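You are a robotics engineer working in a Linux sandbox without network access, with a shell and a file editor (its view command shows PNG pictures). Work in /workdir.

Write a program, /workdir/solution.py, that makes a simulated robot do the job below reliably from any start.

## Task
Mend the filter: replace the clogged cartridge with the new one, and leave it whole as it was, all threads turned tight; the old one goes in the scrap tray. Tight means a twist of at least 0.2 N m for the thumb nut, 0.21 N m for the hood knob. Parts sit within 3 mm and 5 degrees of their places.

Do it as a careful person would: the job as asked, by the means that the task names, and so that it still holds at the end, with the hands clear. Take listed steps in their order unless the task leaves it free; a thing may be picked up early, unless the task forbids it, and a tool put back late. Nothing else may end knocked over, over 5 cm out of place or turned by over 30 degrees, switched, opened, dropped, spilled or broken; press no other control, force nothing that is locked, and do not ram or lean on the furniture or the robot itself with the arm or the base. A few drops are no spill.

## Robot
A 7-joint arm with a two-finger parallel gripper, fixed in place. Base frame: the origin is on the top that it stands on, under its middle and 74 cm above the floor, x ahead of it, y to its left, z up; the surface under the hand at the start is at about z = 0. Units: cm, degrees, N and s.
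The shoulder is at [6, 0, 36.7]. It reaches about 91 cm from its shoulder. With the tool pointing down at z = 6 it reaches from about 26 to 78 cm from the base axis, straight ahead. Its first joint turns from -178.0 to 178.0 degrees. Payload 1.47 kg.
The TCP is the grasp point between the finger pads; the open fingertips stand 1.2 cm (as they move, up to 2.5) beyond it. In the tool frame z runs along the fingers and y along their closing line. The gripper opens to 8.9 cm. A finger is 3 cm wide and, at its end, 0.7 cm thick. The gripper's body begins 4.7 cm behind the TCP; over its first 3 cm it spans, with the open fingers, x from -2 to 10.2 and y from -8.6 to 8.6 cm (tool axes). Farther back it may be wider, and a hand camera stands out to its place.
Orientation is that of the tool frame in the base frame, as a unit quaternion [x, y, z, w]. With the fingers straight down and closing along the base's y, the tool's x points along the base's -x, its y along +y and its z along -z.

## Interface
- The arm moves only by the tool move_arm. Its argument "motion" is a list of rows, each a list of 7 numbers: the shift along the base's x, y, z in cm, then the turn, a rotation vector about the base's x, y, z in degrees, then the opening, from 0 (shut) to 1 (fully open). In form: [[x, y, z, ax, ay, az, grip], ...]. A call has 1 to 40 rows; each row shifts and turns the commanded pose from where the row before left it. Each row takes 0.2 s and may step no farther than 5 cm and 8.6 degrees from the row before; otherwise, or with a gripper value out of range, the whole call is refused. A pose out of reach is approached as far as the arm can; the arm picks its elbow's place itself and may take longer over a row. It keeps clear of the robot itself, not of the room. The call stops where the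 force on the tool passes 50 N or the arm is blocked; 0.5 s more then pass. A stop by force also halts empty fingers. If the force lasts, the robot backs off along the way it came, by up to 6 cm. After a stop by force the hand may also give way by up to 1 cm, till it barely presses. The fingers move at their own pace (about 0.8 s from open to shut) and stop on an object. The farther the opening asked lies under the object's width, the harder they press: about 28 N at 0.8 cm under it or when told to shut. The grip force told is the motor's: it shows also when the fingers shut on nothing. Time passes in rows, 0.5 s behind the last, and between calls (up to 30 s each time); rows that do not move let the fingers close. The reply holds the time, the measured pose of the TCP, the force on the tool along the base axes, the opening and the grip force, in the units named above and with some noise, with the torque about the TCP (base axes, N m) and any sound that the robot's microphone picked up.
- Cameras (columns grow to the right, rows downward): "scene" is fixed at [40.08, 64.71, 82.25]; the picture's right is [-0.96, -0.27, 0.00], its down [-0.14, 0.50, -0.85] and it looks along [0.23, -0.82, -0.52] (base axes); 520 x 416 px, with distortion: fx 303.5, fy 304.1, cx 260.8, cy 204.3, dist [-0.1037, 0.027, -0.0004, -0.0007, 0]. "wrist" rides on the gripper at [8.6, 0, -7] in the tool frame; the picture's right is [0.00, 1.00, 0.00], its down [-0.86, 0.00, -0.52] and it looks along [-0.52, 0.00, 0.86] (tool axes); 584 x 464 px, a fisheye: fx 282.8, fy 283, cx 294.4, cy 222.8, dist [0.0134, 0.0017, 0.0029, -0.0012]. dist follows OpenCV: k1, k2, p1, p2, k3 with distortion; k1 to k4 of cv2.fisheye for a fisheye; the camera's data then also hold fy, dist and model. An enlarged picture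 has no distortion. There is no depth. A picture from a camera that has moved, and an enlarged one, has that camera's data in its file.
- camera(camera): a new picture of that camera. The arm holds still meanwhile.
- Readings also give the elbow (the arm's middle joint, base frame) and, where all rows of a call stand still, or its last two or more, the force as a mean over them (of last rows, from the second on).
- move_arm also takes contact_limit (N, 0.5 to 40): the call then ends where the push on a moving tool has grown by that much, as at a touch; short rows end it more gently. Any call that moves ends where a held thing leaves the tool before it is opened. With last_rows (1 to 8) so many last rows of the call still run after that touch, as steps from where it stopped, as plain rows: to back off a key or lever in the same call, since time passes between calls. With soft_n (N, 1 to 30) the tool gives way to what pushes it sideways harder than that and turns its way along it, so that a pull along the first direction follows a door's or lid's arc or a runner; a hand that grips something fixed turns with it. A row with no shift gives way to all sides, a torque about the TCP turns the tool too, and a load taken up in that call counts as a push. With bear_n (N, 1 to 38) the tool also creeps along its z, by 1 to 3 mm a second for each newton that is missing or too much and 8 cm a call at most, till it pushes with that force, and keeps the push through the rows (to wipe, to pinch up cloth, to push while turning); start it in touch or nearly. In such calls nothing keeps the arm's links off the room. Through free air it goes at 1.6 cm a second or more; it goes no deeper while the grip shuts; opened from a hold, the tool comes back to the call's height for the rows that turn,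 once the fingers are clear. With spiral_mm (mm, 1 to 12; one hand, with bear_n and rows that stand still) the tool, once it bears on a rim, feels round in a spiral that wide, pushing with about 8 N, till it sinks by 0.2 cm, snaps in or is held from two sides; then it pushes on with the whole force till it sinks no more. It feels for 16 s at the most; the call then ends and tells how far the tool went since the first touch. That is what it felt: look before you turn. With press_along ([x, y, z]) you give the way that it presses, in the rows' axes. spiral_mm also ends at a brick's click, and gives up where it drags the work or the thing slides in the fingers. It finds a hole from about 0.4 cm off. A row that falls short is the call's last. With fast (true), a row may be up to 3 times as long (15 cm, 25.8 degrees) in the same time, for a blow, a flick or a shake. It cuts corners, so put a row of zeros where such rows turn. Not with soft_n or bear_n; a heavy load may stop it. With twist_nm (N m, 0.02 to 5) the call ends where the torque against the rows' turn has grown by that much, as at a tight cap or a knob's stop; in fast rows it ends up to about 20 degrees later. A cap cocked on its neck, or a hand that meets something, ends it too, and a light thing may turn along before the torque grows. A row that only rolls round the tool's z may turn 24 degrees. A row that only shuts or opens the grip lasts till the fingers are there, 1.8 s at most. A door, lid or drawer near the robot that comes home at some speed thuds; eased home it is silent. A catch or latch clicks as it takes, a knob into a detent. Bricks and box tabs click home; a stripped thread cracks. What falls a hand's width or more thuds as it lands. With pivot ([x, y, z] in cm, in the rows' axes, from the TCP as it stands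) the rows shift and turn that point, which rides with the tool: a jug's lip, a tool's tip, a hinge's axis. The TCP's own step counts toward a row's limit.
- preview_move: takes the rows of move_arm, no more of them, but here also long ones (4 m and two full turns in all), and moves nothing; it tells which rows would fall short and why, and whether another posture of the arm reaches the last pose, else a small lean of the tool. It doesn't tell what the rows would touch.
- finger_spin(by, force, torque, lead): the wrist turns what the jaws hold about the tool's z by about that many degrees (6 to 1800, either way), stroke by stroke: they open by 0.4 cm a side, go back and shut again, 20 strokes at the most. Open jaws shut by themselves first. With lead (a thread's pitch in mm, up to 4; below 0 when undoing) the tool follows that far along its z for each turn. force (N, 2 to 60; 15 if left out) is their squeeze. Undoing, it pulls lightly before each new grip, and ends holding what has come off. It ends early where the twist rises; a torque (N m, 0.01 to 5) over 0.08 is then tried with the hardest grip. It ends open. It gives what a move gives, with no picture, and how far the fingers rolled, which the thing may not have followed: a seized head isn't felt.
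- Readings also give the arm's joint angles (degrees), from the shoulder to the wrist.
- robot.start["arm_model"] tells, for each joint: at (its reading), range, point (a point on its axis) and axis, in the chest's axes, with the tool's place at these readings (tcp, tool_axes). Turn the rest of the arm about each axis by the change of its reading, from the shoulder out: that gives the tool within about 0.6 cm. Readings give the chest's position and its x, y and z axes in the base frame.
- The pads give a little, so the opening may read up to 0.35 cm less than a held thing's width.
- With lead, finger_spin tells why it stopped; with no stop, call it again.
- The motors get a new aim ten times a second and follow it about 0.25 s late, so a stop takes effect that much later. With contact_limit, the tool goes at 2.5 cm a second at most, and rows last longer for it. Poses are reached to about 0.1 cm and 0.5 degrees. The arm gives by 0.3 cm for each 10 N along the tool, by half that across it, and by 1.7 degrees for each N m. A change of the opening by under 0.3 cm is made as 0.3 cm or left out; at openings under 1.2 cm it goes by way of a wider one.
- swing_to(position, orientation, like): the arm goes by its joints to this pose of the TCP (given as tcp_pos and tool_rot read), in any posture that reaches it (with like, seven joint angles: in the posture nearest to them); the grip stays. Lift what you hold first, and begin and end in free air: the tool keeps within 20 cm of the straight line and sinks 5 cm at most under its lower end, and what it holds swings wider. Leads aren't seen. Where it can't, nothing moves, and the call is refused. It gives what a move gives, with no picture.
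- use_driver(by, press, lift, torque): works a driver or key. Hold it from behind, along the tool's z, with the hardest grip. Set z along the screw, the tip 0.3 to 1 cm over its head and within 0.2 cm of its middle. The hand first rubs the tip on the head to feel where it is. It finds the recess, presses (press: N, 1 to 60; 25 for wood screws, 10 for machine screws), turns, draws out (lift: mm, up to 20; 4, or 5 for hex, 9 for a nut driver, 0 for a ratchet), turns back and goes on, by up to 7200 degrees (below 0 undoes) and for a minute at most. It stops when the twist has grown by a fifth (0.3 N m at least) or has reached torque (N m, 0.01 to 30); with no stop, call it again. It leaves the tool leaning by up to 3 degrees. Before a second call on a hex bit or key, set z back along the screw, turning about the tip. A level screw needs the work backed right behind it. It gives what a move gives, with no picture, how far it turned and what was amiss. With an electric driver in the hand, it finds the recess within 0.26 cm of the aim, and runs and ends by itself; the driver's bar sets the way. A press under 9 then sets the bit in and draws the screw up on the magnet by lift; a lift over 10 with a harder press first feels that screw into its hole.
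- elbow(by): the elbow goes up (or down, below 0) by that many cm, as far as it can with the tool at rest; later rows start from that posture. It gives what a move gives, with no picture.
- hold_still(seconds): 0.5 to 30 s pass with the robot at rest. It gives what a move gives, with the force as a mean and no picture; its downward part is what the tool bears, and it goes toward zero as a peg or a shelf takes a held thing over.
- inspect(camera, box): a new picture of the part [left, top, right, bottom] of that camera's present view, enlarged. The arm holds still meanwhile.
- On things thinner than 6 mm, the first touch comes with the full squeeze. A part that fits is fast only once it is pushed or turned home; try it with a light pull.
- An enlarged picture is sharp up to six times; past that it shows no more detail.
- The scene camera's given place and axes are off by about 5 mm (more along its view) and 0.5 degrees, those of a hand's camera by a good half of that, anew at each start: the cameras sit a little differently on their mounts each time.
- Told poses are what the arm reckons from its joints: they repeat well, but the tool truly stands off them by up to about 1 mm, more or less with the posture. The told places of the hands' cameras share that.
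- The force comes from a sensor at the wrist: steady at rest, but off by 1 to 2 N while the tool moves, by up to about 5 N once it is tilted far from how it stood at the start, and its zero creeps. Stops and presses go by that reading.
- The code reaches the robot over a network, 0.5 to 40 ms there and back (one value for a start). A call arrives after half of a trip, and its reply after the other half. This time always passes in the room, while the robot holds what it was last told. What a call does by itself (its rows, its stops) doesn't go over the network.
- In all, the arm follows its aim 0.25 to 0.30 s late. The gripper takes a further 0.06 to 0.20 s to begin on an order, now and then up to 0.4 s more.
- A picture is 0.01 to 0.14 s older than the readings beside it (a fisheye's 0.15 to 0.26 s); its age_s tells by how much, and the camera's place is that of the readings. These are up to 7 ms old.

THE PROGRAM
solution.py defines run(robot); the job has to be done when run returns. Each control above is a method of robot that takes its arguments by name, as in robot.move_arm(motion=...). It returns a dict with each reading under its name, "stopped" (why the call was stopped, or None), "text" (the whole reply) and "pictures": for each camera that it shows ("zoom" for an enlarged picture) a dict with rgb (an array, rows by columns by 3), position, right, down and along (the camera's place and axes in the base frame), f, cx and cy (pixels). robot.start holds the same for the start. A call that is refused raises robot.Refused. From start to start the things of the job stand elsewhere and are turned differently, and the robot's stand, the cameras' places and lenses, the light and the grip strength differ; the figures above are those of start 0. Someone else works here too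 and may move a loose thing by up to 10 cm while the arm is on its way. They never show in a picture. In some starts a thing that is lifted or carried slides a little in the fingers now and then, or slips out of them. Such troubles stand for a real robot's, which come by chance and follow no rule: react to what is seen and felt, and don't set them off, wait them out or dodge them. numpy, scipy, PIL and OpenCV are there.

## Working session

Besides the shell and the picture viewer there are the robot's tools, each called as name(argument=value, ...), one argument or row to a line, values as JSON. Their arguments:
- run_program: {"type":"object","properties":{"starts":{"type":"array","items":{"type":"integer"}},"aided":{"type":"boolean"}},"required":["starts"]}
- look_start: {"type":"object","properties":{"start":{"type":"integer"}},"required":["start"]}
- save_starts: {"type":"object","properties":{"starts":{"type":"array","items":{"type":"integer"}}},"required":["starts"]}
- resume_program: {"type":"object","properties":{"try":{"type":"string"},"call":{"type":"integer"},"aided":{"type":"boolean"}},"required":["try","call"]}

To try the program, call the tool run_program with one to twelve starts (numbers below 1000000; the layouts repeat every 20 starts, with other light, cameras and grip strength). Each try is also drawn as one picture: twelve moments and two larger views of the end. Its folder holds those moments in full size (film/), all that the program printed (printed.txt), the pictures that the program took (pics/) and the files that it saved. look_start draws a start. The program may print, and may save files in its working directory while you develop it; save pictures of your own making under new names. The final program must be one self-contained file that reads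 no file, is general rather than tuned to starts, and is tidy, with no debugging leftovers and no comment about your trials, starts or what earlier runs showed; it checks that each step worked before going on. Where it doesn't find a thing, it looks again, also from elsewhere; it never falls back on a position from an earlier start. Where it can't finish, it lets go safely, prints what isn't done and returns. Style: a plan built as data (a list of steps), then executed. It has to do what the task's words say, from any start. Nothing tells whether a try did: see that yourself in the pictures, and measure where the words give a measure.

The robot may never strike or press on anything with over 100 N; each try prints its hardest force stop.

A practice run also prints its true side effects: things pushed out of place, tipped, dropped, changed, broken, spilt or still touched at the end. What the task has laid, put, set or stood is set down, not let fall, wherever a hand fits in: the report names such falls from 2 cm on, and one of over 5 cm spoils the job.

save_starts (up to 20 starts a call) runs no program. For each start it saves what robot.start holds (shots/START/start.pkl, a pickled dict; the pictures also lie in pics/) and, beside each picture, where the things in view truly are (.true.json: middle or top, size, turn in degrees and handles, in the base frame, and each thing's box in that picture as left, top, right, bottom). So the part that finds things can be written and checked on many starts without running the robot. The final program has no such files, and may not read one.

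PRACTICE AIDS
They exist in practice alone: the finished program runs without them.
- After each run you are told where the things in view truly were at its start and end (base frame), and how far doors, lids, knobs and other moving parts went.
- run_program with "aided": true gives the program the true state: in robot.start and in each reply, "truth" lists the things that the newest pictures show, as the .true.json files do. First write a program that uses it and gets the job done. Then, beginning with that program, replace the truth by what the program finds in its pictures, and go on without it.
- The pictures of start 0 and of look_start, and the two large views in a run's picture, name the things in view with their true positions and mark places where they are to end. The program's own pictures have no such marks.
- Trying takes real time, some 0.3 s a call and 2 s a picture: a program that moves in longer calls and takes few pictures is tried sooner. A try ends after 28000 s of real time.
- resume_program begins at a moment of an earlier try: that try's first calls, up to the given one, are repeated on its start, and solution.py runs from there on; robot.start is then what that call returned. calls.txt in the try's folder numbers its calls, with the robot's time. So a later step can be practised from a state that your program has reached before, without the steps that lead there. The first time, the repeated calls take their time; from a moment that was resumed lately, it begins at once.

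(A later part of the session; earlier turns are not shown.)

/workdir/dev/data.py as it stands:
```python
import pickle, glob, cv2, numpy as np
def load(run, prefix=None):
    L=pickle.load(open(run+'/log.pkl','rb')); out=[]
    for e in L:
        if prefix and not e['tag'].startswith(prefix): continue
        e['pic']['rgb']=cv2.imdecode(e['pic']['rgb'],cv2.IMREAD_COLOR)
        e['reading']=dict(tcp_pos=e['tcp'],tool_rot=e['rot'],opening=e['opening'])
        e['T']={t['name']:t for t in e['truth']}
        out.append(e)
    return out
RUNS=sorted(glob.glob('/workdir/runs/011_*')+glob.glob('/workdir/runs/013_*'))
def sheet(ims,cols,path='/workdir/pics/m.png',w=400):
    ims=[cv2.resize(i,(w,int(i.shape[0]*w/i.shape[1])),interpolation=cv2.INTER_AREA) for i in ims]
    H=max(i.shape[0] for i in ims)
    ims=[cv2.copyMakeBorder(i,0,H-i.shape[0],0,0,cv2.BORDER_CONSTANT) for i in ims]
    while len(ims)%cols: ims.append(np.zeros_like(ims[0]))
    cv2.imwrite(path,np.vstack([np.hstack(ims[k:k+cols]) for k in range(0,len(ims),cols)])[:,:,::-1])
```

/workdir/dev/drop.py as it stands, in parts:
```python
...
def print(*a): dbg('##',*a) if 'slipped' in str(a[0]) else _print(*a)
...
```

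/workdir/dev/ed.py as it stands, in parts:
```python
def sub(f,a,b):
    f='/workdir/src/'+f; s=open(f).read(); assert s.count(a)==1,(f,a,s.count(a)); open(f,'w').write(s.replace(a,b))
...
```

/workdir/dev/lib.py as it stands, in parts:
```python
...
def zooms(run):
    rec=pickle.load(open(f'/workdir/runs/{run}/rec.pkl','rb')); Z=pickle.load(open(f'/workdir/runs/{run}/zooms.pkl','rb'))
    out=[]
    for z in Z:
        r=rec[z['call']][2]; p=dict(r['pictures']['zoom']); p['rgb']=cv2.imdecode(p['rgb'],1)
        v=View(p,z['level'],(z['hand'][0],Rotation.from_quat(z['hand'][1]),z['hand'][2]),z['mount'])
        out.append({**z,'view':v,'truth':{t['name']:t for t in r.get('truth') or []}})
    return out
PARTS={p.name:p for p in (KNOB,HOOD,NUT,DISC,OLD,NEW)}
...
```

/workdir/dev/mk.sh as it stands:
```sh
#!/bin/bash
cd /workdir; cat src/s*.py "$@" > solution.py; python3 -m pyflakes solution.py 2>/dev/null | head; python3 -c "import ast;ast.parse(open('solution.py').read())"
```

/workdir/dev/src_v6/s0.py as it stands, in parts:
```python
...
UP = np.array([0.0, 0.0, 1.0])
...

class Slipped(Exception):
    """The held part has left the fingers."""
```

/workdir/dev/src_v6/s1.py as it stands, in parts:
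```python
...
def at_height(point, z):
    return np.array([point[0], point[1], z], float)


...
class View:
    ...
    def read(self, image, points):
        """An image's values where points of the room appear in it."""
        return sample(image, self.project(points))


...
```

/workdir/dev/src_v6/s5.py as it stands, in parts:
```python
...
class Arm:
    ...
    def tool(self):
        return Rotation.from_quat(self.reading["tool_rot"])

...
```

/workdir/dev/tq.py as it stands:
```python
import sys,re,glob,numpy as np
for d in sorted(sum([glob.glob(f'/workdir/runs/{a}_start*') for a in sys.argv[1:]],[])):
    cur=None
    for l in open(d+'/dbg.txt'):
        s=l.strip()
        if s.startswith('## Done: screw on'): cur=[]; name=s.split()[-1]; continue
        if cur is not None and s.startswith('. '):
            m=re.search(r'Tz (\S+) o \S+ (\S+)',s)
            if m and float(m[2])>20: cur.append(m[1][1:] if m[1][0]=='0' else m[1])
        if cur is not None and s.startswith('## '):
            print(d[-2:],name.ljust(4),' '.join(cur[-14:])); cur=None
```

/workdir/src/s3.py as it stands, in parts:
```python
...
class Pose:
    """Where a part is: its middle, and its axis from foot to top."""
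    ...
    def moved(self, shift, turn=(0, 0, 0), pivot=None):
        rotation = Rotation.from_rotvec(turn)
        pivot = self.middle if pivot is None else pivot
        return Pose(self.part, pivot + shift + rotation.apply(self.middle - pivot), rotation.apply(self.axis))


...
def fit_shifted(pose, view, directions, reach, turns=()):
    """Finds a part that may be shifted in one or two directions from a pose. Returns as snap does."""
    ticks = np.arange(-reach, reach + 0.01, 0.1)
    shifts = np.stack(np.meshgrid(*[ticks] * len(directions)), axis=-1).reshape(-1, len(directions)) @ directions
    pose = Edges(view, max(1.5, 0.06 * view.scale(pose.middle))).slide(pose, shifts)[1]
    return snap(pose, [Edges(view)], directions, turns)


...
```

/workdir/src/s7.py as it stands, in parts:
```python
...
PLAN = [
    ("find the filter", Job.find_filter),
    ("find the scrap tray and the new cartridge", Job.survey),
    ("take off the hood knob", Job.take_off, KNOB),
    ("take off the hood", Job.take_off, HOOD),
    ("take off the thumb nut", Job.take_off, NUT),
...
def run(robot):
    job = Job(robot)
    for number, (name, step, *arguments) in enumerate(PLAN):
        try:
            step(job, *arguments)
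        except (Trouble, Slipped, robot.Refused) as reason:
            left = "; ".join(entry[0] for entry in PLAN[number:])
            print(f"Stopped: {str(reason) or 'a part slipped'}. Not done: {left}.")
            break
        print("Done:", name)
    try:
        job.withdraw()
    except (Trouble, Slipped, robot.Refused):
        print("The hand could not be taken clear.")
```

```bash
cd /workdir; cat > dev/ih.py <<'EOF'
exec(open('dev/lib.py').read())
import os,sys
from multiprocessing import Pool
runs=sorted(r for r in os.listdir('runs') if r[:3]>='037' and os.path.exists(f'runs/{r}/zooms.pkl'))
def f(run):
    out=[]
    try: Z=[z for z in zooms(run) if z['who']=='in_hand']
    except Exception as e: return []
    rec=pickle.load(open(f'/workdir/runs/{run}/rec.pkl','rb'))
    for z in Z:
        part=PARTS[z['part']]
        if not part.pitch: continue
        view=z['view']; ahead,side,down=view.tool.as_matrix().T
        pose = Pose(part, view.tcp + down * (part.hold - part.height / 2), -down)
        slid, share, _ = fit_shifted(pose.moved((part.overlap / 2 - 0.2) * down), view, down[None], part.overlap / 2 + 0.3)
        free, better, _ = fit_shifted(slid, view, np.array([ahead, down]), 0.8, [side])
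        flat, s2, _ = fit_shifted(slid, view, np.array([ahead, down]), 0.8)
        # grasp height
        k=z['call']; g=None
        while k>0:
            n,a,r=rec[k]
            if n=='move_arm' and isinstance(r,dict) and r['finger_force']<2: g=rec[k+1][2]['tcp_pos'][2]-z['level']; break
            k-=1
        known=Pose(part, view.tcp + down * (g - part.height / 2), -down)
        kn, s3, _ = fit_shifted(known, view, ahead[None], 0.6)
        loc=lambda p: view.tool.inv().apply(p.foot-view.tcp)
        t=z['truth'].get(part.name)
        tl=view.tool.inv().apply(np.array(t['centre'])-z['level']*UP-view.tcp) if t else np.full(3,np.nan)
        # engagement
        e=np.full(3,np.nan)
        for k in range(z['call']+1,min(z['call']+6,len(rec))):
            n,a,r=rec[k]
            if 'contact_limit' in a:
                e=view.tool.inv().apply(z['axis']-at_height(r['tcp_pos'],0)); st=r['stopped']; break
        out.append((run,part.name,g,loc(slid),share,loc(free),better,loc(flat),s2,loc(kn),s3,tl,e))
    return out
with Pool(2) as p: R=sum(p.map(f,runs),[])
pickle.dump(R,open('/tmp/ih.pkl','wb'))
for name in ('hood knob','thumb nut'):
    print(name)
    for r in sorted([r for r in R if r[1]==name],key=lambda r:-abs(r[9][0]))[:22]:
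        print('%-13s g%.2f slid z%.2f s%.2f | free x%.2f z%.2f s%.2f | flat x%.2f z%.2f s%.2f | known x%.2f s%.2f | truth x%.2f y%.2f z%.2f | eng x%.2f y%.2f'%(r[0],r[2],r[3][2],r[4],r[5][0],r[5][2],r[6],r[7][0],r[7][2],r[8],r[9][0],r[10],*r[11],*r[12][:2]))
EOF
python3 dev/ih.py
```

```text
hood knob
042_start127  g2.96 slid z2.72 s0.69 | free x-0.24 z3.01 s0.85 | flat x-0.28 z3.03 s0.84 | known x-0.21 s0.80 | truth x-0.01 y0.09 z1.97 | eng x-0.06 y-0.01
039_start92   g2.88 slid z2.65 s0.71 | free x-0.14 z2.83 s0.75 | flat x-0.19 z2.86 s0.76 | known x-0.21 s0.79 | truth x-0.12 y0.00 z1.80 | eng x0.06 y-0.06
041_start113  g2.91 slid z2.67 s0.67 | free x-0.27 z2.99 s0.87 | flat x-0.30 z3.01 s0.87 | known x-0.21 s0.92 | truth x-0.20 y-0.03 z1.97 | eng x-0.04 y-0.02
039_start91   g2.96 slid z2.75 s0.73 | free x-0.04 z2.83 s0.77 | flat x-0.09 z2.85 s0.74 | known x-0.19 s0.72 | truth x-0.12 y-0.07 z2.05 | eng x-0.09 y0.06
043_start130  g3.61 slid z3.41 s0.59 | free x-0.29 z3.76 s0.85 | flat x-0.29 z3.77 s0.85 | known x-0.17 s0.80 | truth x-0.12 y0.03 z2.64 | eng x-0.17 y0.04
037_start64   g2.95 slid z3.15 s0.89 | free x0.09 z3.07 s0.89 | flat x0.04 z3.10 s0.86 | known x0.17 s0.86 | truth x0.10 y-0.03 z1.99 | eng x0.04 y-0.01
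040_start115  g2.92 slid z3.11 s0.90 | free x0.08 z3.04 s0.90 | flat x0.05 z3.07 s0.90 | known x0.17 s0.86 | truth x0.16 y-0.08 z2.00 | eng x0.08 y0.01
041_start109  g2.91 slid z3.09 s0.84 | free x0.11 z2.99 s0.90 | flat x0.09 z3.00 s0.90 | known x0.17 s0.91 | truth x0.06 y0.01 z1.97 | eng x0.04 y0.02
040_start102  g2.92 slid z3.10 s0.65 | free x0.24 z2.86 s0.71 | flat x0.20 z2.88 s0.74 | known x0.16 s0.73 | truth x0.14 y-0.02 z1.96 | eng x-0.07 y0.00
039_start89   g2.94 slid z3.13 s0.64 | free x0.18 z2.90 s0.75 | flat x0.22 z2.87 s0.73 | known x0.16 s0.76 | truth x0.12 y0.02 z1.94 | eng x0.04 y-0.10
041_start114  g2.89 slid z2.70 s0.71 | free x-0.20 z2.96 s0.87 | flat x-0.24 z2.98 s0.87 | known x-0.16 s0.86 | truth x-0.15 y0.04 z1.87 | eng x-0.13 y-0.01
037_start73   g2.89 slid z3.08 s0.86 | free x0.08 z3.03 s0.87 | flat x0.03 z3.06 s0.87 | known x0.16 s0.77 | truth x0.12 y0.04 z2.00 | eng x-0.13 y0.04
041_start106  g2.84 slid z2.65 s0.72 | free x-0.12 z2.83 s0.80 | flat x-0.17 z2.86 s0.83 | known x-0.15 s0.82 | truth x-0.09 y0.07 z1.87 | eng x-0.27 y-0.02
044_start145  g2.89 slid z3.05 s0.86 | free x0.16 z2.92 s0.86 | flat x0.09 z2.96 s0.87 | known x0.15 s0.89 | truth x0.04 y-0.00 z1.99 | eng x0.09 y-0.05
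040_start92   g2.98 slid z2.80 s0.68 | free x-0.19 z3.06 s0.87 | flat x-0.23 z3.09 s0.85 | known x-0.15 s0.90 | truth x-0.13 y0.06 z1.97 | eng x0.01 y-0.03
044_start141  g2.92 slid z3.09 s0.81 | free x0.12 z2.96 s0.78 | flat x0.11 z2.97 s0.78 | known x0.14 s0.80 | truth x-0.01 y0.02 z1.99 | eng x0.04 y-0.07
037_start72   g2.88 slid z3.02 s0.82 | free x0.10 z2.93 s0.87 | flat x0.08 z2.94 s0.87 | known x0.14 s0.82 | truth x0.02 y-0.01 z1.93 | eng x0.15 y0.02
042_start122  g2.90 slid z2.76 s0.68 | free x-0.17 z2.91 s0.70 | flat x-0.10 z2.87 s0.72 | known x-0.13 s0.74 | truth x-0.14 y-0.04 z1.90 | eng x-0.05 y0.07
037_start75   g2.89 slid z2.74 s0.71 | free x-0.17 z2.96 s0.82 | flat x-0.20 z2.98 s0.82 | known x-0.13 s0.83 | truth x-0.08 y-0.01 z1.91 | eng x0.01 y-0.04
042_start124  g2.87 slid z2.74 s0.70 | free x-0.06 z2.82 s0.76 | flat x-0.10 z2.84 s0.75 | known x-0.13 s0.75 | truth x-0.03 y-0.05 z1.85 | eng x-0.08 y-0.02
041_start111  g2.94 slid z3.08 s0.90 | free x0.09 z3.00 s0.91 | flat x0.07 z3.01 s0.90 | known x0.13 s0.90 | truth x0.04 y0.02 z1.92 | eng x0.11 y-0.05
039_start96   g2.90 slid z3.05 s0.86 | free x0.07 z2.99 s0.85 | flat x0.05 z3.00 s0.87 | known x0.13 s0.88 | truth x0.06 y0.01 z1.94 | eng x0.07 y0.01
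thumb nut
039_start96   g2.81 slid z3.26 s0.93 | free x0.02 z3.25 s0.97 | flat x-0.03 z3.29 s0.92 | known x0.45 s0.55 | truth x-0.03 y0.03 z2.46 | eng x0.06 y-0.04
042_start123  g2.79 slid z3.07 s0.80 | free x-0.10 z3.16 s0.88 | flat x-0.12 z3.18 s0.92 | known x0.29 s0.63 | truth x0.06 y-0.05 z2.31 | eng x-0.00 y-0.03
039_start92   g2.76 slid z2.55 s0.75 | free x-0.34 z2.84 s0.99 | flat x-0.39 z2.87 s0.99 | known x-0.27 s0.99 | truth x-0.20 y-0.03 z1.95 | eng x0.07 y0.04
039_start91   g2.76 slid z2.56 s0.66 | free x-0.45 z2.98 s0.74 | flat x-0.43 z2.98 s0.74 | known x-0.22 s0.75 | truth x-0.10 y-0.00 z2.09 | eng x-0.09 y0.06
040_start104  g2.75 slid z2.94 s0.89 | free x0.11 z2.84 s0.86 | flat x0.11 z2.84 s0.85 | known x0.20 s0.87 | truth x-0.06 y-0.06 z2.12 | eng x0.13 y0.01
040_start115  g2.78 slid z2.96 s0.82 | free x-0.20 z3.16 s0.88 | flat x-0.17 z3.13 s0.87 | known x0.19 s0.63 | truth x-0.10 y-0.03 z2.32 | eng x-0.06 y0.01
044_start140  g2.73 slid z2.59 s0.60 | free x-0.61 z3.12 s0.72 | flat x-0.51 z3.06 s0.68 | known x-0.18 s0.67 | truth x-0.17 y-0.02 z1.96 | eng x-0.09 y0.07
040_start112  g2.77 slid z2.97 s0.70 | free x-0.20 z3.14 s0.73 | flat x-0.14 z3.11 s0.68 | known x0.18 s0.68 | truth x0.12 y-0.02 z2.07 | eng x0.11 y-0.02
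044_start141  g2.86 slid z3.03 s0.80 | free x0.01 z3.02 s0.82 | flat x0.00 z3.02 s0.82 | known x0.17 s0.81 | truth x0.05 y0.08 z2.18 | eng x0.07 y-0.06
042_start128  g2.69 slid z2.53 s0.60 | free x-0.61 z3.08 s0.67 | flat x-0.46 z2.97 s0.66 | known x-0.16 s0.61 | truth x-0.22 y0.02 z1.96 | eng x0.01 y0.07
039_start99   g2.71 slid z2.60 s0.72 | free x-0.22 z2.80 s0.93 | flat x-0.25 z2.82 s0.90 | known x-0.14 s0.87 | truth x-0.13 y0.09 z2.02 | eng x-0.02 y0.04
044_start134  g2.76 slid z2.63 s0.66 | free x-0.58 z3.15 s0.74 | flat x-0.50 z3.11 s0.75 | known x-0.14 s0.64 | truth x-0.21 y-0.01 z2.00 | eng x-0.02 y0.05
040_start72   g2.77 slid z2.90 s1.00 | free x-0.02 z2.92 s1.00 | flat x-0.02 z2.92 s1.00 | known x0.14 s0.83 | truth x-0.01 y0.00 z2.06 | eng x0.05 y-0.01
042_start122  g2.71 slid z2.59 s0.62 | free x-0.52 z3.07 s0.72 | flat x-0.44 z3.01 s0.70 | known x-0.14 s0.65 | truth x-0.17 y0.01 z1.98 | eng x-0.06 y0.04
041_start106  g2.76 slid z2.64 s0.80 | free x-0.19 z2.81 s0.88 | flat x-0.20 z2.82 s0.87 | known x-0.14 s0.88 | truth x-0.10 y0.07 z1.94 | eng x-0.03 y-0.04
037_start72   g2.80 slid z2.92 s0.93 | free x0.00 z2.92 s0.95 | flat x0.03 z2.90 s0.93 | known x0.14 s0.91 | truth x-0.03 y0.02 z2.13 | eng x0.08 y0.01
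037_start71   g2.75 slid z2.65 s0.72 | free x-0.23 z2.86 s0.93 | flat x-0.32 z2.94 s0.92 | known x-0.13 s0.89 | truth x-0.11 y0.02 z2.00 | eng x-0.00 y-0.01
041_start111  g2.80 slid z2.92 s0.92 | free x0.06 z2.88 s0.94 | flat x-0.02 z2.94 s0.95 | known x0.13 s0.89 | truth x-0.03 y0.05 z2.14 | eng x-0.01 y-0.06
043_start133  g2.76 slid z2.67 s0.69 | free x-0.29 z2.95 s0.87 | flat x-0.33 z2.97 s0.85 | known x-0.12 s0.83 | truth x-0.17 y-0.03 z2.05 | eng x-0.12 y-0.11
040_start103  g2.76 slid z2.66 s0.70 | free x-0.77 z3.31 s0.67 | flat x-0.66 z3.26 s0.64 | known x-0.12 s0.60 | truth x-0.15 y0.06 z2.02 | eng x-0.02 y0.07
043_start130  g3.51 slid z3.45 s0.72 | free x-0.29 z3.73 s0.90 | flat x-0.30 z3.74 s0.90 | known x-0.11 s0.81 | truth x-0.06 y-0.02 z2.86 | eng x-0.07 y0.04
042_start117  g2.76 slid z2.88 s0.88 | free x-0.09 z2.95 s0.88 | flat x-0.04 z2.92 s0.88 | known x0.11 s0.85 | truth x0.01 y-0.02 z2.14 | eng x0.00 y-0.05
```

```bash
cd /workdir; python3 - <<'EOF'
exec(open('dev/ed.py').read())
sub('s0.py','''class Slipped(Exception):
    """The held part has left the fingers."""
''','''class Slipped(Exception):
    """The held part has left the fingers."""

    def __str__(self):
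        return "a part slipped out of the fingers"
''')
sub('s7.py','''        except (Trouble, Slipped, robot.Refused) as reason:
            left = "; ".join(entry[0] for entry in PLAN[number:])
            print(f"Stopped: {str(reason) or 'a part slipped'}. Not done: {left}.")''','''        except Exception as reason:
            left = "; ".join(entry[0] for entry in PLAN[number:])
            print(f"Stopped: {reason}. Not done: {left}.")''')
sub('s7.py','''    except (Trouble, Slipped, robot.Refused):
        print("The hand could not be taken clear.")''','''    except (Trouble, Slipped, robot.Refused) as reason:
        print(f"The hand could not be taken clear: {reason}.")''')
EOF
dev/mk.sh dev/tail.py; awk 'length>120{print FILENAME": "FNR}' src/*.py; cat dev/hid.py
```

```text
import sys,re,glob,numpy as np,collections
n=0
for d in sorted(sum([glob.glob(f'/workdir/runs/{a}_start*') for a in sys.argv[1:]],[])):
    L=[l.strip() for l in open(d+'/dbg.txt')]; T={}
    if not any('stayed in place' in l and 'Done' in l for l in L): print(d[-12:],'NOT FINISHED'); continue
    for l in L:
        m=re.match(r'TRUTH (.*?) \[(.*?)\].*tilt (\S+)',l)
        if m: T[m[1]]=(np.array(eval(m[2])),float(m[3]))
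    ax=T['hood knob'][0][:2]; bad=[]
    for k,z in (('new cartridge',5.75),('clamp disc',9.2),('thumb nut',10.6)):
        p,t=T[k]
        if np.linalg.norm(p[:2]-ax)>0.21 or abs(p[2]-z)>0.11 or min(t,180-t if 'cart' in k else 999)>1: bad.append((k,p,t))
    c=collections.Counter(m[1] for l in L for m in [re.match(r'> (\w+)',l)] if m)
    base=dict(search=1,seen_anyhow=1,reach_for=12,lower_onto_rod=5,set_down=5,screw_on=2,find_tray=3,hood_error=2,choose_parking=4,recover=0,turn_over=0)
    extra={k:c[k]-v for k,v in base.items() if c[k]!=v}
    n+=1
    if bad or extra: print(d[-12:],bad or '',*[f'{k}{v:+d}' for k,v in extra.items()])
print(n,'finished')
```

run_program(
  starts=[144,148,149,150,151,152,153,154,155,156,157,158],
  aided=true,
)

```text
start 144: the program ran to its end; ended at 889 s after 579 calls; force stops 0; side effects: none; picture: runs/045_start144/film.png
truly, at the start (base frame, cm): new cartridge middle [37.4, -43.1, 2.8], turned -167.0 degrees; filter hood middle [43.1, -33.2, 7.6], turned -45.0 degrees; hood knob middle [43.1, -33.2, 13.1], turned -45.0 degrees; scrap top [53.7, -46.0, 0.4], turned -45.0 degrees
truly, at the end (base frame, cm): filter hood middle [43.2, -33.3, 7.6], turned -45.0 degrees; hood knob middle [43.1, -33.2, 13.1], turned 162.0 degrees; clogged cartridge middle [53.8, -46.4, 3.2], turned -45.0 degrees; scrap top [53.7, -46.0, 0.4], turned -45.0 degrees; scrap tray middle [53.7, -46.0, 1.5], turned -45.0 degrees; leaflet middle [78.6, -42.4, 13.3], turned -44.0 degrees

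start 148: the program ran to its end; ended at 878 s after 568 calls; force stops 0; side effects: none; picture: runs/045_start148/film.png
truly, at the start (base frame, cm): new cartridge middle [41.9, 5.5, 2.8], turned -76.0 degrees; filter hood middle [51.0, -7.0, 7.6], turned 180.0 degrees; hood knob middle [51.0, -7.0, 13.1], turned 180.0 degrees; scrap top [34.5, -5.5, 0.4], turned 180.0 degrees; scrap tray middle [34.5, -5.5, 1.5], turned 180.0 degrees
truly, at the end (base frame, cm): filter hood middle [51.0, -7.0, 7.6], turned -180.0 degrees; hood knob middle [51.0, -7.0, 13.1], turned 78.0 degrees; clogged cartridge middle [34.2, -5.5, 3.2], turned -177.0 degrees; scrap top [34.5, -5.5, 0.4], turned 180.0 degrees; scrap tray middle [34.5, -5.5, 1.5], turned 180.0 degrees; leaflet middle [25.1, -31.9, 13.3], turned -174.0 degrees

start 149: the program ran to its end; ended at 895 s after 588 calls; force stops 0; side effects: none; picture: runs/045_start149/film.png
truly, at the start (base frame, cm): new cartridge middle [55.8, -9.0, 2.8], turned 162.0 degrees; filter hood middle [46.0, -12.0, 7.6], turned -180.0 degrees; hood knob middle [46.0, -12.0, 13.1], turned -180.0 degrees; scrap top [29.5, -10.5, 0.4], turned -180.0 degrees; leaflet middle [13.6, -35.4, 13.3], turned 160.0 degrees; scrap tray middle [29.5, -10.5, 1.5], turned -180.0 degrees
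truly, at the end (base frame, cm): filter hood middle [45.9, -12.0, 7.6], turned 179.0 degrees; hood knob middle [46.0, -12.0, 13.1], turned 65.0 degrees; clogged cartridge middle [29.4, -10.4, 3.2], turned -178.0 degrees; scrap top [29.5, -10.5, 0.4], turned 180.0 degrees; scrap tray middle [29.5, -10.5, 1.5], turned 180.0 degrees

start 150: the program ran to its end; ended at 873 s after 578 calls; force stops 0; side effects: none; picture: runs/045_start150/film.png
truly, at the start (base frame, cm): new cartridge middle [59.3, -21.5, 2.8], turned 29.0 degrees; filter hood middle [46.0, -17.0, 7.6], turned 180.0 degrees; hood knob middle [46.0, -17.0, 13.1], turned 180.0 degrees; scrap top [29.5, -15.5, 0.4], turned 180.0 degrees; scrap tray middle [29.5, -15.5, 1.5], turned 180.0 degrees
truly, at the end (base frame, cm): filter hood middle [46.0, -17.0, 7.6], turned -179.0 degrees; hood knob middle [46.0, -17.0, 13.1], turned 56.0 degrees; clogged cartridge middle [29.1, -15.4, 3.2], turned -178.0 degrees; scrap top [29.5, -15.5, 0.4], turned 180.0 degrees; scrap tray middle [29.5, -15.5, 1.5], turned 180.0 degrees; leaflet middle [22.2, -46.0, 13.3], turned -165.0 degrees

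start 151: the program ran to its end; ended at 884 s after 566 calls; force stops 0; side effects: none; picture: runs/045_start151/film.png
truly, at the start (base frame, cm): new cartridge middle [63.8, -21.0, 2.8], turned -167.0 degrees; filter hood middle [46.0, -17.0, 7.6], turned 180.0 degrees; hood knob middle [46.0, -17.0, 13.1], turned 180.0 degrees; scrap top [29.5, -15.5, 0.4], turned 180.0 degrees; leaflet middle [14.8, -39.4, 13.3], turned 168.0 degrees; scrap tray middle [29.5, -15.5, 1.5], turned 180.0 degrees
truly, at the end (base frame, cm): filter hood middle [46.0, -17.1, 7.6], turned -180.0 degrees; hood knob middle [46.0, -17.0, 13.1], turned -119.0 degrees; clogged cartridge middle [29.4, -15.3, 3.2], turned -163.0 degrees; scrap top [29.5, -15.5, 0.4], turned 180.0 degrees; scrap tray middle [29.5, -15.5, 1.5], turned 180.0 degrees; leaflet middle [14.8, -39.4, 13.3], turned 168.0 degrees

start 152: the program ran to its end; ended at 856 s after 572 calls; force stops 0; side effects: none; picture: runs/045_start152/film.png
truly, at the start (base frame, cm): new cartridge middle [75.4, 11.6, 2.8], turned 16.0 degrees; filter hood middle [56.0, -2.0, 7.6], turned 180.0 degrees; hood knob middle [56.0, -2.0, 13.1], turned 180.0 degrees; scrap top [39.5, -0.5, 0.4], turned 180.0 degrees
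truly, at the end (base frame, cm): filter hood middle [56.0, -2.0, 7.6], turned -180.0 degrees; hood knob middle [56.0, -2.0, 13.1], turned 64.0 degrees; clogged cartridge middle [39.4, -0.3, 3.2], turned -176.0 degrees; scrap top [39.5, -0.5, 0.4], turned 180.0 degrees; scrap tray middle [39.5, -0.5, 1.5], turned 180.0 degrees; leaflet middle [28.1, -29.3, 13.3], turned 168.0 degrees

start 153: the program ran to its end; ended at 874 s after 570 calls; force stops 0; side effects: none; picture: runs/045_start153/film.png
truly, at the start (base frame, cm): new cartridge middle [62.4, -5.4, 2.8], turned 96.0 degrees; filter hood middle [51.0, 3.0, 7.6], turned 180.0 degrees; hood knob middle [51.0, 3.0, 13.1], turned 180.0 degrees; scrap top [34.5, 4.5, 0.4], turned 180.0 degrees; scrap tray middle [34.5, 4.5, 1.5], turned 180.0 degrees
truly, at the end (base frame, cm): filter hood middle [51.0, 3.0, 7.6], turned 180.0 degrees; hood knob middle [51.0, 3.0, 13.1], turned 69.0 degrees; clogged cartridge middle [34.1, 4.3, 3.2], turned 178.0 degrees; scrap top [34.5, 4.5, 0.4], turned 180.0 degrees; scrap tray middle [34.5, 4.5, 1.5], turned 180.0 degrees; leaflet middle [25.2, -23.7, 13.3], turned -177.0 degrees

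start 154: the program ran to its end; ended at 899 s after 587 calls; force stops 0; side effects: none; picture: runs/045_start154/film.png
truly, at the start (base frame, cm): new cartridge middle [56.1, -15.2, 2.8], turned -157.0 degrees; filter hood middle [46.0, -7.0, 7.6], turned 180.0 degrees; hood knob middle [46.0, -7.0, 13.1], turned 180.0 degrees; scrap top [29.5, -5.5, 0.4], turned 180.0 degrees; scrap tray middle [29.5, -5.5, 1.5], turned 180.0 degrees
truly, at the end (base frame, cm): filter hood middle [46.0, -7.1, 7.6], turned 180.0 degrees; hood knob middle [46.0, -7.0, 13.1], turned -123.0 degrees; clogged cartridge middle [29.4, -5.4, 3.2], turned -176.0 degrees; scrap top [29.5, -5.5, 0.4], turned 180.0 degrees; scrap tray middle [29.5, -5.5, 1.5], turned 180.0 degrees
The clamp disc slipped out of the fingers; looking for it.

start 155: the program ran to its end; ended at 886 s after 581 calls; force stops 0; side effects: none; picture: runs/045_start155/film.png
truly, at the start (base frame, cm): new cartridge middle [69.3, 15.8, 2.8], turned 120.0 degrees; filter hood middle [56.0, -2.0, 7.6], turned 180.0 degrees; hood knob middle [56.0, -2.0, 13.1], turned 180.0 degrees; scrap top [39.5, -0.5, 0.4], turned 180.0 degrees; leaflet middle [32.7, -21.7, 13.3], turned 176.0 degrees; scrap tray middle [39.5, -0.5, 1.5], turned 180.0 degrees
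truly, at the end (base frame, cm): filter hood middle [56.0, -2.0, 7.6], turned -180.0 degrees; hood knob middle [56.0, -2.0, 13.1], turned 65.0 degrees; clogged cartridge middle [39.2, -0.6, 3.2], turned 176.0 degrees; scrap top [39.5, -0.5, 0.4], turned 180.0 degrees; scrap tray middle [39.5, -0.5, 1.5], turned 180.0 degrees; leaflet middle [32.7, -21.7, 13.3], turned 176.0 degrees

start 156: the program ran to its end; ended at 1018 s after 674 calls; force stops 0; side effects: none; picture: runs/045_start156/film.png
truly, at the start (base frame, cm): new cartridge middle [49.2, -17.9, 2.8], turned 161.0 degrees; filter hood middle [46.0, -7.0, 7.6], turned 180.0 degrees; hood knob middle [46.0, -7.0, 13.1], turned 180.0 degrees; scrap top [29.5, -5.5, 0.4], turned 180.0 degrees; leaflet middle [18.7, -36.3, 13.3], turned 164.0 degrees
truly, at the end (base frame, cm): filter hood middle [46.0, -7.0, 7.6], turned 180.0 degrees; hood knob middle [46.0, -7.0, 13.1], turned 82.0 degrees; clogged cartridge middle [29.4, -5.3, 3.2], turned -179.0 degrees; scrap top [29.5, -5.5, 0.4], turned 180.0 degrees; scrap tray middle [29.5, -5.5, 1.5], turned 180.0 degrees

start 157: the program ran to its end; ended at 936 s after 618 calls; force stops 0; side effects: none; picture: runs/045_start157/film.png
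truly, at the start (base frame, cm): new cartridge middle [41.9, -16.3, 2.8], turned 125.0 degrees; filter hood middle [51.0, -7.0, 7.6], turned -180.0 degrees; hood knob middle [51.0, -7.0, 13.1], turned -180.0 degrees; scrap top [34.5, -5.5, 0.4], turned -180.0 degrees; scrap tray middle [34.5, -5.5, 1.5], turned -180.0 degrees
truly, at the end (base frame, cm): filter hood middle [51.0, -7.0, 7.6], turned -179.0 degrees; hood knob middle [51.0, -7.0, 13.1], turned 75.0 degrees; clogged cartridge middle [34.3, -5.3, 3.2], turned -169.0 degrees; scrap top [34.5, -5.5, 0.4], turned 180.0 degrees; scrap tray middle [34.5, -5.5, 1.5], turned 180.0 degrees

start 158: the program ran to its end; ended at 964 s after 645 calls; force stops 0; side effects: none; picture: runs/045_start158/film.png
truly, at the start (base frame, cm): new cartridge middle [68.8, -24.4, 2.8], turned -30.0 degrees; filter hood middle [56.0, -17.0, 7.6], turned 180.0 degrees; hood knob middle [56.0, -17.0, 13.1], turned 180.0 degrees; scrap top [39.5, -15.5, 0.4], turned 180.0 degrees; leaflet middle [20.3, -33.4, 13.3], turned 180.0 degrees; scrap tray middle [39.5, -15.5, 1.5], turned 180.0 degrees
truly, at the end (base frame, cm): filter hood middle [56.0, -17.1, 7.6], turned 180.0 degrees; hood knob middle [56.0, -17.0, 13.1], turned 64.0 degrees; clogged cartridge middle [39.2, -15.4, 3.2], turned 160.0 degrees; scrap top [39.5, -15.5, 0.4], turned 180.0 degrees; scrap tray middle [39.5, -15.5, 1.5], turned 180.0 degrees
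```

```bash
cd /workdir; python3 dev/hid.py 045; python3 dev/tq.py 045 2>&1 | tail -15; python3 dev/lb4.py 045 | tail -4; grep -h "hood_error [-0-9]" runs/045_start144/dbg.txt runs/045_start156/dbg.txt runs/045_start157/dbg.txt runs/045_start158/dbg.txt
```

```text
045_start144  seen_anyhow+1
045_start149  reach_for+1 hood_error+1
045_start154  recover+1
045_start156  reach_for+3 hood_error+3
045_start157  search+1 seen_anyhow+2
045_start158  reach_for+3 hood_error+3
12 finished
51 knob .04 .14 .18 .17 .23 .2 .32 .34 .35
52 nut  -0.01 .15 .21 .22 .2 .18 .15 .1 .08 .18 .23 .32 .32 .33
52 knob -0.03 .11 .14 .17 .17 .24 .26 .21 .29 .34 .42
53 nut  .21 .3 .32 .23 .24 .22 .25 .17 .14 .11 .13 .19 .27 .34
53 knob .01 .12 .17 .23 .15 .21 .21 .22 .35 .34 .34
54 nut  .15 .18 .28 .26 .25 .15 .17 .15 .05 .21 .23 .37 .43 .31
54 knob -0.01 .08 .11 .11 .11 .15 .12 .24 .28 .28 .32 .35 .39
55 nut  .03 .21 .19 .23 .34 .32 .26 .25 .2 .17 .11 .07 .17 .28
55 knob .0 .08 .12 .17 .14 .21 .17 .32 .23 .36 .4
56 nut  .14 .24 .26 .19 .2 .16 .12 .05 .12 .26 .25 .32 .28 .3
56 knob -0.03 .12 .15 .14 .22 .26 .21 .2 .27 .24 .28 .31 .33 .45
57 nut  .14 .18 .21 .28 .3 .26 .22 .21 .19 .15 .1 .12 .2 .33
57 knob .0 .11 .14 .16 .14 .22 .26 .3 .34 .35
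58 nut  .02 .19 .29 .27 .4 .34
58 knob .02 .14 .13 .17 .18 .27 .22 .23 .35 .42 .16 .38
(np.float64(0.1108351544988409), '045_start151', 0.0, 0, 0.0, np.float64(0.0012770814590105624), np.float64(0.11211223595785147))
(np.float64(0.11583486330745602), '045_start154', 0.0, -2, 0.0, np.float64(0.008905828006105431), np.float64(0.12474069131356144))
(np.float64(0.11680913983137853), '045_start158', -5.0, -5, -5.0, np.float64(0.0008176255744140491), np.float64(0.11762676540579257))
0.009252812757137453
< hood_error -0.09
< hood_error -0.02
< hood_error -0.91
< hood_error -7.51
  > hood_error -7.51
  < hood_error -7.45
  > hood_error 0.00
  < hood_error -0.15
< hood_error -0.24
< hood_error 1.20
< hood_error 1.13
< hood_error 0.42
< hood_error -5.30
  > hood_error -5.30
  < hood_error -5.04
  > hood_error 0.00
  < hood_error -0.49
< hood_error -0.57
```

```bash
cd /workdir; rm -rf dev/src_v7; cp -r src dev/src_v7; dev/mk.sh; cp solution.py dev/solution_clean_v7.py; wc -l solution.py; grep -n "truth\|dbg\|pickle\|open(" solution.py; python3 - <<'EOF'
import ast,re,collections
s=open('/workdir/solution.py').read(); t=ast.parse(s)
names=[n.name for n in ast.walk(t) if isinstance(n,(ast.FunctionDef,ast.ClassDef))]
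names+=[x.id for n in t.body if isinstance(n,ast.Assign) for tt in n.targets for x in ast.walk(tt) if isinstance(x,ast.Name)]
for n in names:
    if len(re.findall(r'\b'+n+r'\b',s))<2: print('unused',n)
print(max(map(len,s.split('\n'))))
for i,l in enumerate(s.split('\n')):
    if l.startswith('# ----') and (s.split('\n')[i-1] or s.split('\n')[i-2]): print('spacing',i+1)
EOF
```

```text
1843 solution.py
unused run
unused __str__
120
```

run_program(
  starts=[159,160,161,162,163,164,165,166,167,168,169,170],
)

```text
start 159: the program ran to its end; ended at 1043 s after 662 calls; force stops 0; side effects: none; picture: runs/046_start159/film.png
truly, at the start (base frame, cm): new cartridge middle [65.1, -0.1, 2.8], turned 126.0 degrees; filter hood middle [46.0, -17.0, 7.6], turned 180.0 degrees; hood knob middle [46.0, -17.0, 13.1], turned 180.0 degrees; scrap top [29.5, -15.5, 0.4], turned 180.0 degrees; scrap tray middle [29.5, -15.5, 1.5], turned 180.0 degrees
truly, at the end (base frame, cm): filter hood middle [46.0, -17.0, 7.6], turned -179.0 degrees; hood knob middle [46.0, -17.0, 13.1], turned 26.0 degrees; clogged cartridge middle [29.3, -15.3, 3.2], turned -173.0 degrees; scrap top [29.5, -15.5, 0.4], turned 180.0 degrees; scrap tray middle [29.5, -15.5, 1.5], turned 180.0 degrees; leaflet middle [29.0, -43.9, 13.3], turned 162.0 degrees
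Done: find the filter
Done: find the scrap tray and the new cartridge
Done: take off the hood knob
Done: take off the hood
Done: take off the thumb nut
Done: take off the clamp disc
Done: put the clogged cartridge in the scrap tray
The new cartridge slipped out of the fingers; looking for it.
Done: put on the new cartridge
Done: put on the clamp disc
Done: screw on the thumb nut
Done: tighten the thumb nut
Done: put on the hood
Done: turn the hood as it was
Done: screw on the hood knob
Done: tighten the hood knob
Done: see that the hood has stayed in place

start 160: the program ran to its end; ended at 1011 s after 632 calls; force stops 0; side effects: none; picture: runs/046_start160/film.png
truly, at the start (base frame, cm): new cartridge middle [56.0, -16.3, 2.8], turned 97.0 degrees; filter hood middle [46.0, -12.0, 7.6], turned 180.0 degrees; hood knob middle [46.0, -12.0, 13.1], turned 180.0 degrees; scrap top [29.5, -10.5, 0.4], turned 180.0 degrees; leaflet middle [20.7, -29.2, 13.3], turned -177.0 degrees
truly, at the end (base frame, cm): filter hood middle [46.0, -12.0, 7.6], turned -180.0 degrees; hood knob middle [46.0, -12.0, 13.1], turned 67.0 degrees; clogged cartridge middle [29.2, -10.6, 3.2], turned -177.0 degrees; scrap top [29.5, -10.5, 0.4], turned 180.0 degrees; scrap tray middle [29.5, -10.5, 1.5], turned 180.0 degrees; leaflet middle [20.7, -29.2, 13.3], turned -177.0 degrees
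Done: find the filter
Done: find the scrap tray and the new cartridge
Done: take off the hood knob
Done: take off the hood
Done: take off the thumb nut
Done: take off the clamp disc
Done: put the clogged cartridge in the scrap tray
Done: put on the new cartridge
Done: put on the clamp disc
Done: screw on the thumb nut
Done: tighten the thumb nut
Done: put on the hood
Done: turn the hood as it was
Done: screw on the hood knob
Done: tighten the hood knob
Done: see that the hood has stayed in place

start 161: the program ran to its end; ended at 877 s after 570 calls; force stops 0; side effects: none; picture: runs/046_start161/film.png
truly, at the start (base frame, cm): new cartridge middle [54.3, 10.8, 2.8], turned 86.0 degrees; filter hood middle [56.0, -7.0, 7.6], turned 180.0 degrees; hood knob middle [56.0, -7.0, 13.1], turned 180.0 degrees; scrap top [39.5, -5.5, 0.4], turned 180.0 degrees; scrap tray middle [39.5, -5.5, 1.5], turned 180.0 degrees
truly, at the end (base frame, cm): filter hood middle [56.0, -7.0, 7.6], turned 180.0 degrees; hood knob middle [56.0, -7.0, 13.1], turned -132.0 degrees; clogged cartridge middle [39.4, -5.6, 3.2], turned -170.0 degrees; scrap top [39.5, -5.5, 0.4], turned 180.0 degrees; scrap tray middle [39.5, -5.5, 1.5], turned 180.0 degrees
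Done: find the filter
Done: find the scrap tray and the new cartridge
Done: take off the hood knob
Done: take off the hood
Done: take off the thumb nut
Done: take off the clamp disc
Done: put the clogged cartridge in the scrap tray
Done: put on the new cartridge
Done: put on the clamp disc
Done: screw on the thumb nut
Done: tighten the thumb nut
Done: put on the hood
Done: turn the hood as it was
Done: screw on the hood knob
Done: tighten the hood knob
Done: see that the hood has stayed in place

start 162: the program ran to its end; ended at 893 s after 586 calls; force stops 0; side effects: none; picture: runs/046_start162/film.png
truly, at the start (base frame, cm): new cartridge middle [38.6, 13.4, 2.8], turned 55.0 degrees; filter hood middle [41.0, 3.0, 7.6], turned 180.0 degrees; hood knob middle [41.0, 3.0, 13.1], turned 180.0 degrees; scrap top [24.5, 4.5, 0.4], turned 180.0 degrees; scrap tray middle [24.5, 4.5, 1.5], turned 180.0 degrees
truly, at the end (base frame, cm): filter hood middle [41.0, 3.0, 7.6], turned -179.0 degrees; hood knob middle [41.0, 3.0, 13.1], turned 66.0 degrees; clogged cartridge middle [27.7, 5.0, 3.2], turned -178.0 degrees; scrap top [24.5, 4.5, 0.4], turned 180.0 degrees; scrap tray middle [24.5, 4.5, 1.5], turned 180.0 degrees; leaflet middle [25.1, -27.1, 13.3], turned 163.0 degrees
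Done: find the filter
Done: find the scrap tray and the new cartridge
Done: take off the hood knob
Done: take off the hood
Done: take off the thumb nut
Done: take off the clamp disc
Done: put the clogged cartridge in the scrap tray
Done: put on the new cartridge
Done: put on the clamp disc
Done: screw on the thumb nut
Done: tighten the thumb nut
Done: put on the hood
Done: turn the hood as it was
Done: screw on the hood knob
Done: tighten the hood knob
Done: see that the hood has stayed in place

start 163: the program ran to its end; ended at 997 s after 648 calls; force stops 0; side effects: none; picture: runs/046_start163/film.png
truly, at the start (base frame, cm): new cartridge middle [46.7, -7.8, 2.8], turned -89.0 degrees; filter hood middle [41.0, -17.0, 7.6], turned 180.0 degrees; hood knob middle [41.0, -17.0, 13.1], turned 180.0 degrees; scrap top [24.5, -15.5, 0.4], turned 180.0 degrees; leaflet middle [16.2, -34.6, 13.3], turned 179.0 degrees
truly, at the end (base frame, cm): filter hood middle [41.0, -17.0, 7.6], turned -180.0 degrees; hood knob middle [41.0, -17.0, 13.1], turned 31.0 degrees; clogged cartridge middle [24.5, -15.4, 3.2], turned -179.0 degrees; scrap top [24.5, -15.5, 0.4], turned 180.0 degrees; scrap tray middle [24.5, -15.5, 1.5], turned 180.0 degrees; leaflet middle [16.2, -34.6, 13.3], turned 179.0 degrees
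Done: find the filter
Done: find the scrap tray and the new cartridge
Done: take off the hood knob
Done: take off the hood
The thumb nut slipped out of the fingers; looking for it.
Done: take off the thumb nut
Done: take off the clamp disc
Done: put the clogged cartridge in the scrap tray
Done: put on the new cartridge
Done: put on the clamp disc
Done: screw on the thumb nut
Done: tighten the thumb nut
Done: put on the hood
Done: turn the hood as it was
Done: screw on the hood knob
Done: tighten the hood knob
Done: see that the hood has stayed in place

start 164: the program ran to its end; ended at 878 s after 581 calls; force stops 0; side effects: none; picture: runs/046_start164/film.png
truly, at the start (base frame, cm): new cartridge middle [37.4, -43.1, 2.8], turned -167.0 degrees; filter hood middle [43.1, -33.2, 7.6], turned -45.0 degrees; hood knob middle [43.1, -33.2, 13.1], turned -45.0 degrees; scrap top [53.7, -46.0, 0.4], turned -45.0 degrees
truly, at the end (base frame, cm): filter hood middle [43.1, -33.3, 7.6], turned -45.0 degrees; hood knob middle [43.1, -33.2, 13.1], turned 164.0 degrees; clogged cartridge middle [53.9, -46.4, 3.2], turned -45.0 degrees; scrap top [53.7, -46.0, 0.4], turned -45.0 degrees; scrap tray middle [53.7, -46.0, 1.5], turned -45.0 degrees; leaflet middle [78.6, -42.4, 13.3], turned -44.0 degrees
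Done: find the filter
Done: find the scrap tray and the new cartridge
Done: take off the hood knob
Done: take off the hood
Done: take off the thumb nut
Done: take off the clamp disc
Done: put the clogged cartridge in the scrap tray
Done: put on the new cartridge
Done: put on the clamp disc
Done: screw on the thumb nut
Done: tighten the thumb nut
Done: put on the hood
Done: turn the hood as it was
Done: screw on the hood knob
Done: tighten the hood knob
Done: see that the hood has stayed in place

start 165: the program ran to its end; ended at 928 s after 615 calls; force stops 0; side effects: none; picture: runs/046_start165/film.png
truly, at the start (base frame, cm): new cartridge middle [60.2, -17.0, 2.8], turned 104.0 degrees; filter hood middle [46.0, -12.0, 7.6], turned 180.0 degrees; hood knob middle [46.0, -12.0, 13.1], turned 180.0 degrees; scrap top [29.5, -10.5, 0.4], turned 180.0 degrees; scrap tray middle [29.5, -10.5, 1.5], turned 180.0 degrees
truly, at the end (base frame, cm): filter hood middle [46.0, -12.0, 7.6], turned 179.0 degrees; hood knob middle [46.0, -12.0, 13.1], turned 89.0 degrees; clogged cartridge middle [29.2, -10.5, 3.2], turned -154.0 degrees; scrap top [29.5, -10.5, 0.4], turned 180.0 degrees; scrap tray middle [29.5, -10.5, 1.5], turned 180.0 degrees
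Done: find the filter
Done: find the scrap tray and the new cartridge
Done: take off the hood knob
Done: take off the hood
Done: take off the thumb nut
Done: take off the clamp disc
Done: put the clogged cartridge in the scrap tray
Done: put on the new cartridge
Done: put on the clamp disc
Done: screw on the thumb nut
Done: tighten the thumb nut
The filter hood slipped out of the fingers; looking for it.
Done: put on the hood
Done: turn the hood as it was
Done: screw on the hood knob
Done: tighten the hood knob
Done: see that the hood has stayed in place

start 166: the program ran to its end; ended at 982 s after 637 calls; force stops 0; side effects: none; picture: runs/046_start166/film.png
truly, at the start (base frame, cm): new cartridge middle [64.0, -16.3, 2.8], turned -172.0 degrees; filter hood middle [46.0, -17.0, 7.6], turned 180.0 degrees; hood knob middle [46.0, -17.0, 13.1], turned 180.0 degrees; scrap top [29.5, -15.5, 0.4], turned 180.0 degrees; leaflet middle [26.7, -48.2, 13.3], turned 169.0 degrees; scrap tray middle [29.5, -15.5, 1.5], turned 180.0 degrees
truly, at the end (base frame, cm): filter hood middle [46.0, -17.0, 7.6], turned -179.0 degrees; hood knob middle [46.0, -17.0, 13.1], turned -74.0 degrees; clogged cartridge middle [29.3, -15.4, 3.2], turned -176.0 degrees; scrap top [29.5, -15.5, 0.4], turned 180.0 degrees; scrap tray middle [29.5, -15.5, 1.5], turned 180.0 degrees; leaflet middle [26.7, -48.2, 13.3], turned 169.0 degrees
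Done: find the filter
Done: find the scrap tray and the new cartridge
Done: take off the hood knob
Done: take off the hood
Done: take off the thumb nut
Done: take off the clamp disc
The clogged cartridge slipped out of the fingers; looking for it.
Done: put the clogged cartridge in the scrap tray
Done: put on the new cartridge
Done: put on the clamp disc
Done: screw on the thumb nut
Done: tighten the thumb nut
Done: put on the hood
Done: turn the hood as it was
Done: screw on the hood knob
Done: tighten the hood knob
Done: see that the hood has stayed in place

start 167: the program ran to its end; ended at 911 s after 609 calls; force stops 0; side effects: none; picture: runs/046_start167/film.png
truly, at the start (base frame, cm): new cartridge middle [52.0, 7.3, 2.8], turned -42.0 degrees; filter hood middle [51.0, -12.0, 7.6], turned 180.0 degrees; hood knob middle [51.0, -12.0, 13.1], turned 180.0 degrees; scrap top [34.5, -10.5, 0.4], turned 180.0 degrees; leaflet middle [21.4, -33.9, 13.3], turned -163.0 degrees
truly, at the end (base frame, cm): filter hood middle [51.0, -12.0, 7.6], turned 180.0 degrees; hood knob middle [51.0, -12.0, 13.1], turned 20.0 degrees; clogged cartridge middle [34.3, -10.4, 3.2], turned -168.0 degrees; scrap top [34.5, -10.5, 0.4], turned 180.0 degrees; scrap tray middle [34.5, -10.5, 1.5], turned 180.0 degrees; leaflet middle [21.4, -33.9, 13.3], turned -163.0 degrees
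Done: find the filter
Done: find the scrap tray and the new cartridge
Done: take off the hood knob
The filter hood slipped out of the fingers; looking for it.
Done: take off the hood
Done: take off the thumb nut
Done: take off the clamp disc
Done: put the clogged cartridge in the scrap tray
Done: put on the new cartridge
Done: put on the clamp disc
Done: screw on the thumb nut
Done: tighten the thumb nut
Done: put on the hood
Done: turn the hood as it was
Done: screw on the hood knob
Done: tighten the hood knob
Done: see that the hood has stayed in place

start 168: the program ran to its end; ended at 875 s after 577 calls; force stops 0; side effects: none; picture: runs/046_start168/film.png
truly, at the start (base frame, cm): new cartridge middle [41.9, 5.5, 2.8], turned -76.0 degrees; filter hood middle [51.0, -7.0, 7.6], turned 180.0 degrees; hood knob middle [51.0, -7.0, 13.1], turned 180.0 degrees; scrap top [34.5, -5.5, 0.4], turned 180.0 degrees; leaflet middle [25.1, -31.9, 13.3], turned -174.0 degrees; scrap tray middle [34.5, -5.5, 1.5], turned 180.0 degrees
truly, at the end (base frame, cm): filter hood middle [51.0, -7.0, 7.6], turned 180.0 degrees; hood knob middle [51.0, -7.0, 13.1], turned -100.0 degrees; clogged cartridge middle [34.1, -5.3, 3.2], turned -176.0 degrees; scrap top [34.5, -5.5, 0.4], turned 180.0 degrees; scrap tray middle [34.5, -5.5, 1.5], turned 180.0 degrees; leaflet middle [25.1, -31.9, 13.3], turned -174.0 degrees
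Done: find the filter
Done: find the scrap tray and the new cartridge
Done: take off the hood knob
Done: take off the hood
Done: take off the thumb nut
Done: take off the clamp disc
Done: put the clogged cartridge in the scrap tray
Done: put on the new cartridge
Done: put on the clamp disc
Done: screw on the thumb nut
Done: tighten the thumb nut
Done: put on the hood
Done: turn the hood as it was
Done: screw on the hood knob
Done: tighten the hood knob
Done: see that the hood has stayed in place

start 169: the program ran to its end; ended at 969 s after 626 calls; force stops 0; side effects: none; picture: runs/046_start169/film.png
truly, at the start (base frame, cm): new cartridge middle [55.8, -9.0, 2.8], turned 162.0 degrees; filter hood middle [46.0, -12.0, 7.6], turned -180.0 degrees; hood knob middle [46.0, -12.0, 13.1], turned -180.0 degrees; scrap top [29.5, -10.5, 0.4], turned -180.0 degrees; scrap tray middle [29.5, -10.5, 1.5], turned -180.0 degrees; leaflet middle [13.6, -35.4, 13.3], turned 160.0 degrees
truly, at the end (base frame, cm): filter hood middle [46.0, -12.0, 7.6], turned -179.0 degrees; hood knob middle [46.0, -12.0, 13.1], turned -29.0 degrees; clogged cartridge middle [29.3, -10.3, 3.2], turned -178.0 degrees; scrap top [29.5, -10.5, 0.4], turned 180.0 degrees; scrap tray middle [29.5, -10.5, 1.5], turned 180.0 degrees
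Done: find the filter
Done: find the scrap tray and the new cartridge
Done: take off the hood knob
Done: take off the hood
Done: take off the thumb nut
Done: take off the clamp disc
Done: put the clogged cartridge in the scrap tray
Done: put on the new cartridge
Done: put on the clamp disc
Done: screw on the thumb nut
Done: tighten the thumb nut
Done: put on the hood
Done: turn the hood as it was
Done: screw on the hood knob
Done: tighten the hood knob
Done: see that the hood has stayed in place

start 170: the program ran to its end; ended at 1005 s after 649 calls; force stops 0; side effects: none; picture: runs/046_start170/film.png
truly, at the start (base frame, cm): new cartridge middle [59.3, -21.5, 2.8], turned 29.0 degrees; filter hood middle [46.0, -17.0, 7.6], turned 180.0 degrees; hood knob middle [46.0, -17.0, 13.1], turned 180.0 degrees; scrap top [29.5, -15.5, 0.4], turned 180.0 degrees; scrap tray middle [29.5, -15.5, 1.5], turned 180.0 degrees
truly, at the end (base frame, cm): filter hood middle [46.0, -17.1, 7.6], turned -179.0 degrees; hood knob middle [46.0, -17.0, 13.1], turned 54.0 degrees; clogged cartridge middle [29.2, -15.4, 3.2], turned -176.0 degrees; scrap top [29.5, -15.5, 0.4], turned 180.0 degrees; scrap tray middle [29.5, -15.5, 1.5], turned 180.0 degrees; leaflet middle [22.2, -46.0, 13.3], turned -165.0 degrees
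Done: find the filter
Done: find the scrap tray and the new cartridge
Done: take off the hood knob
Done: take off the hood
Done: take off the thumb nut
Done: take off the clamp disc
Done: put the clogged cartridge in the scrap tray
Done: put on the new cartridge
Done: put on the clamp disc
Done: screw on the thumb nut
Done: tighten the thumb nut
Done: put on the hood
Done: turn the hood as it was
Done: screw on the hood knob
Done: tighten the hood knob
Done: see that the hood has stayed in place
```

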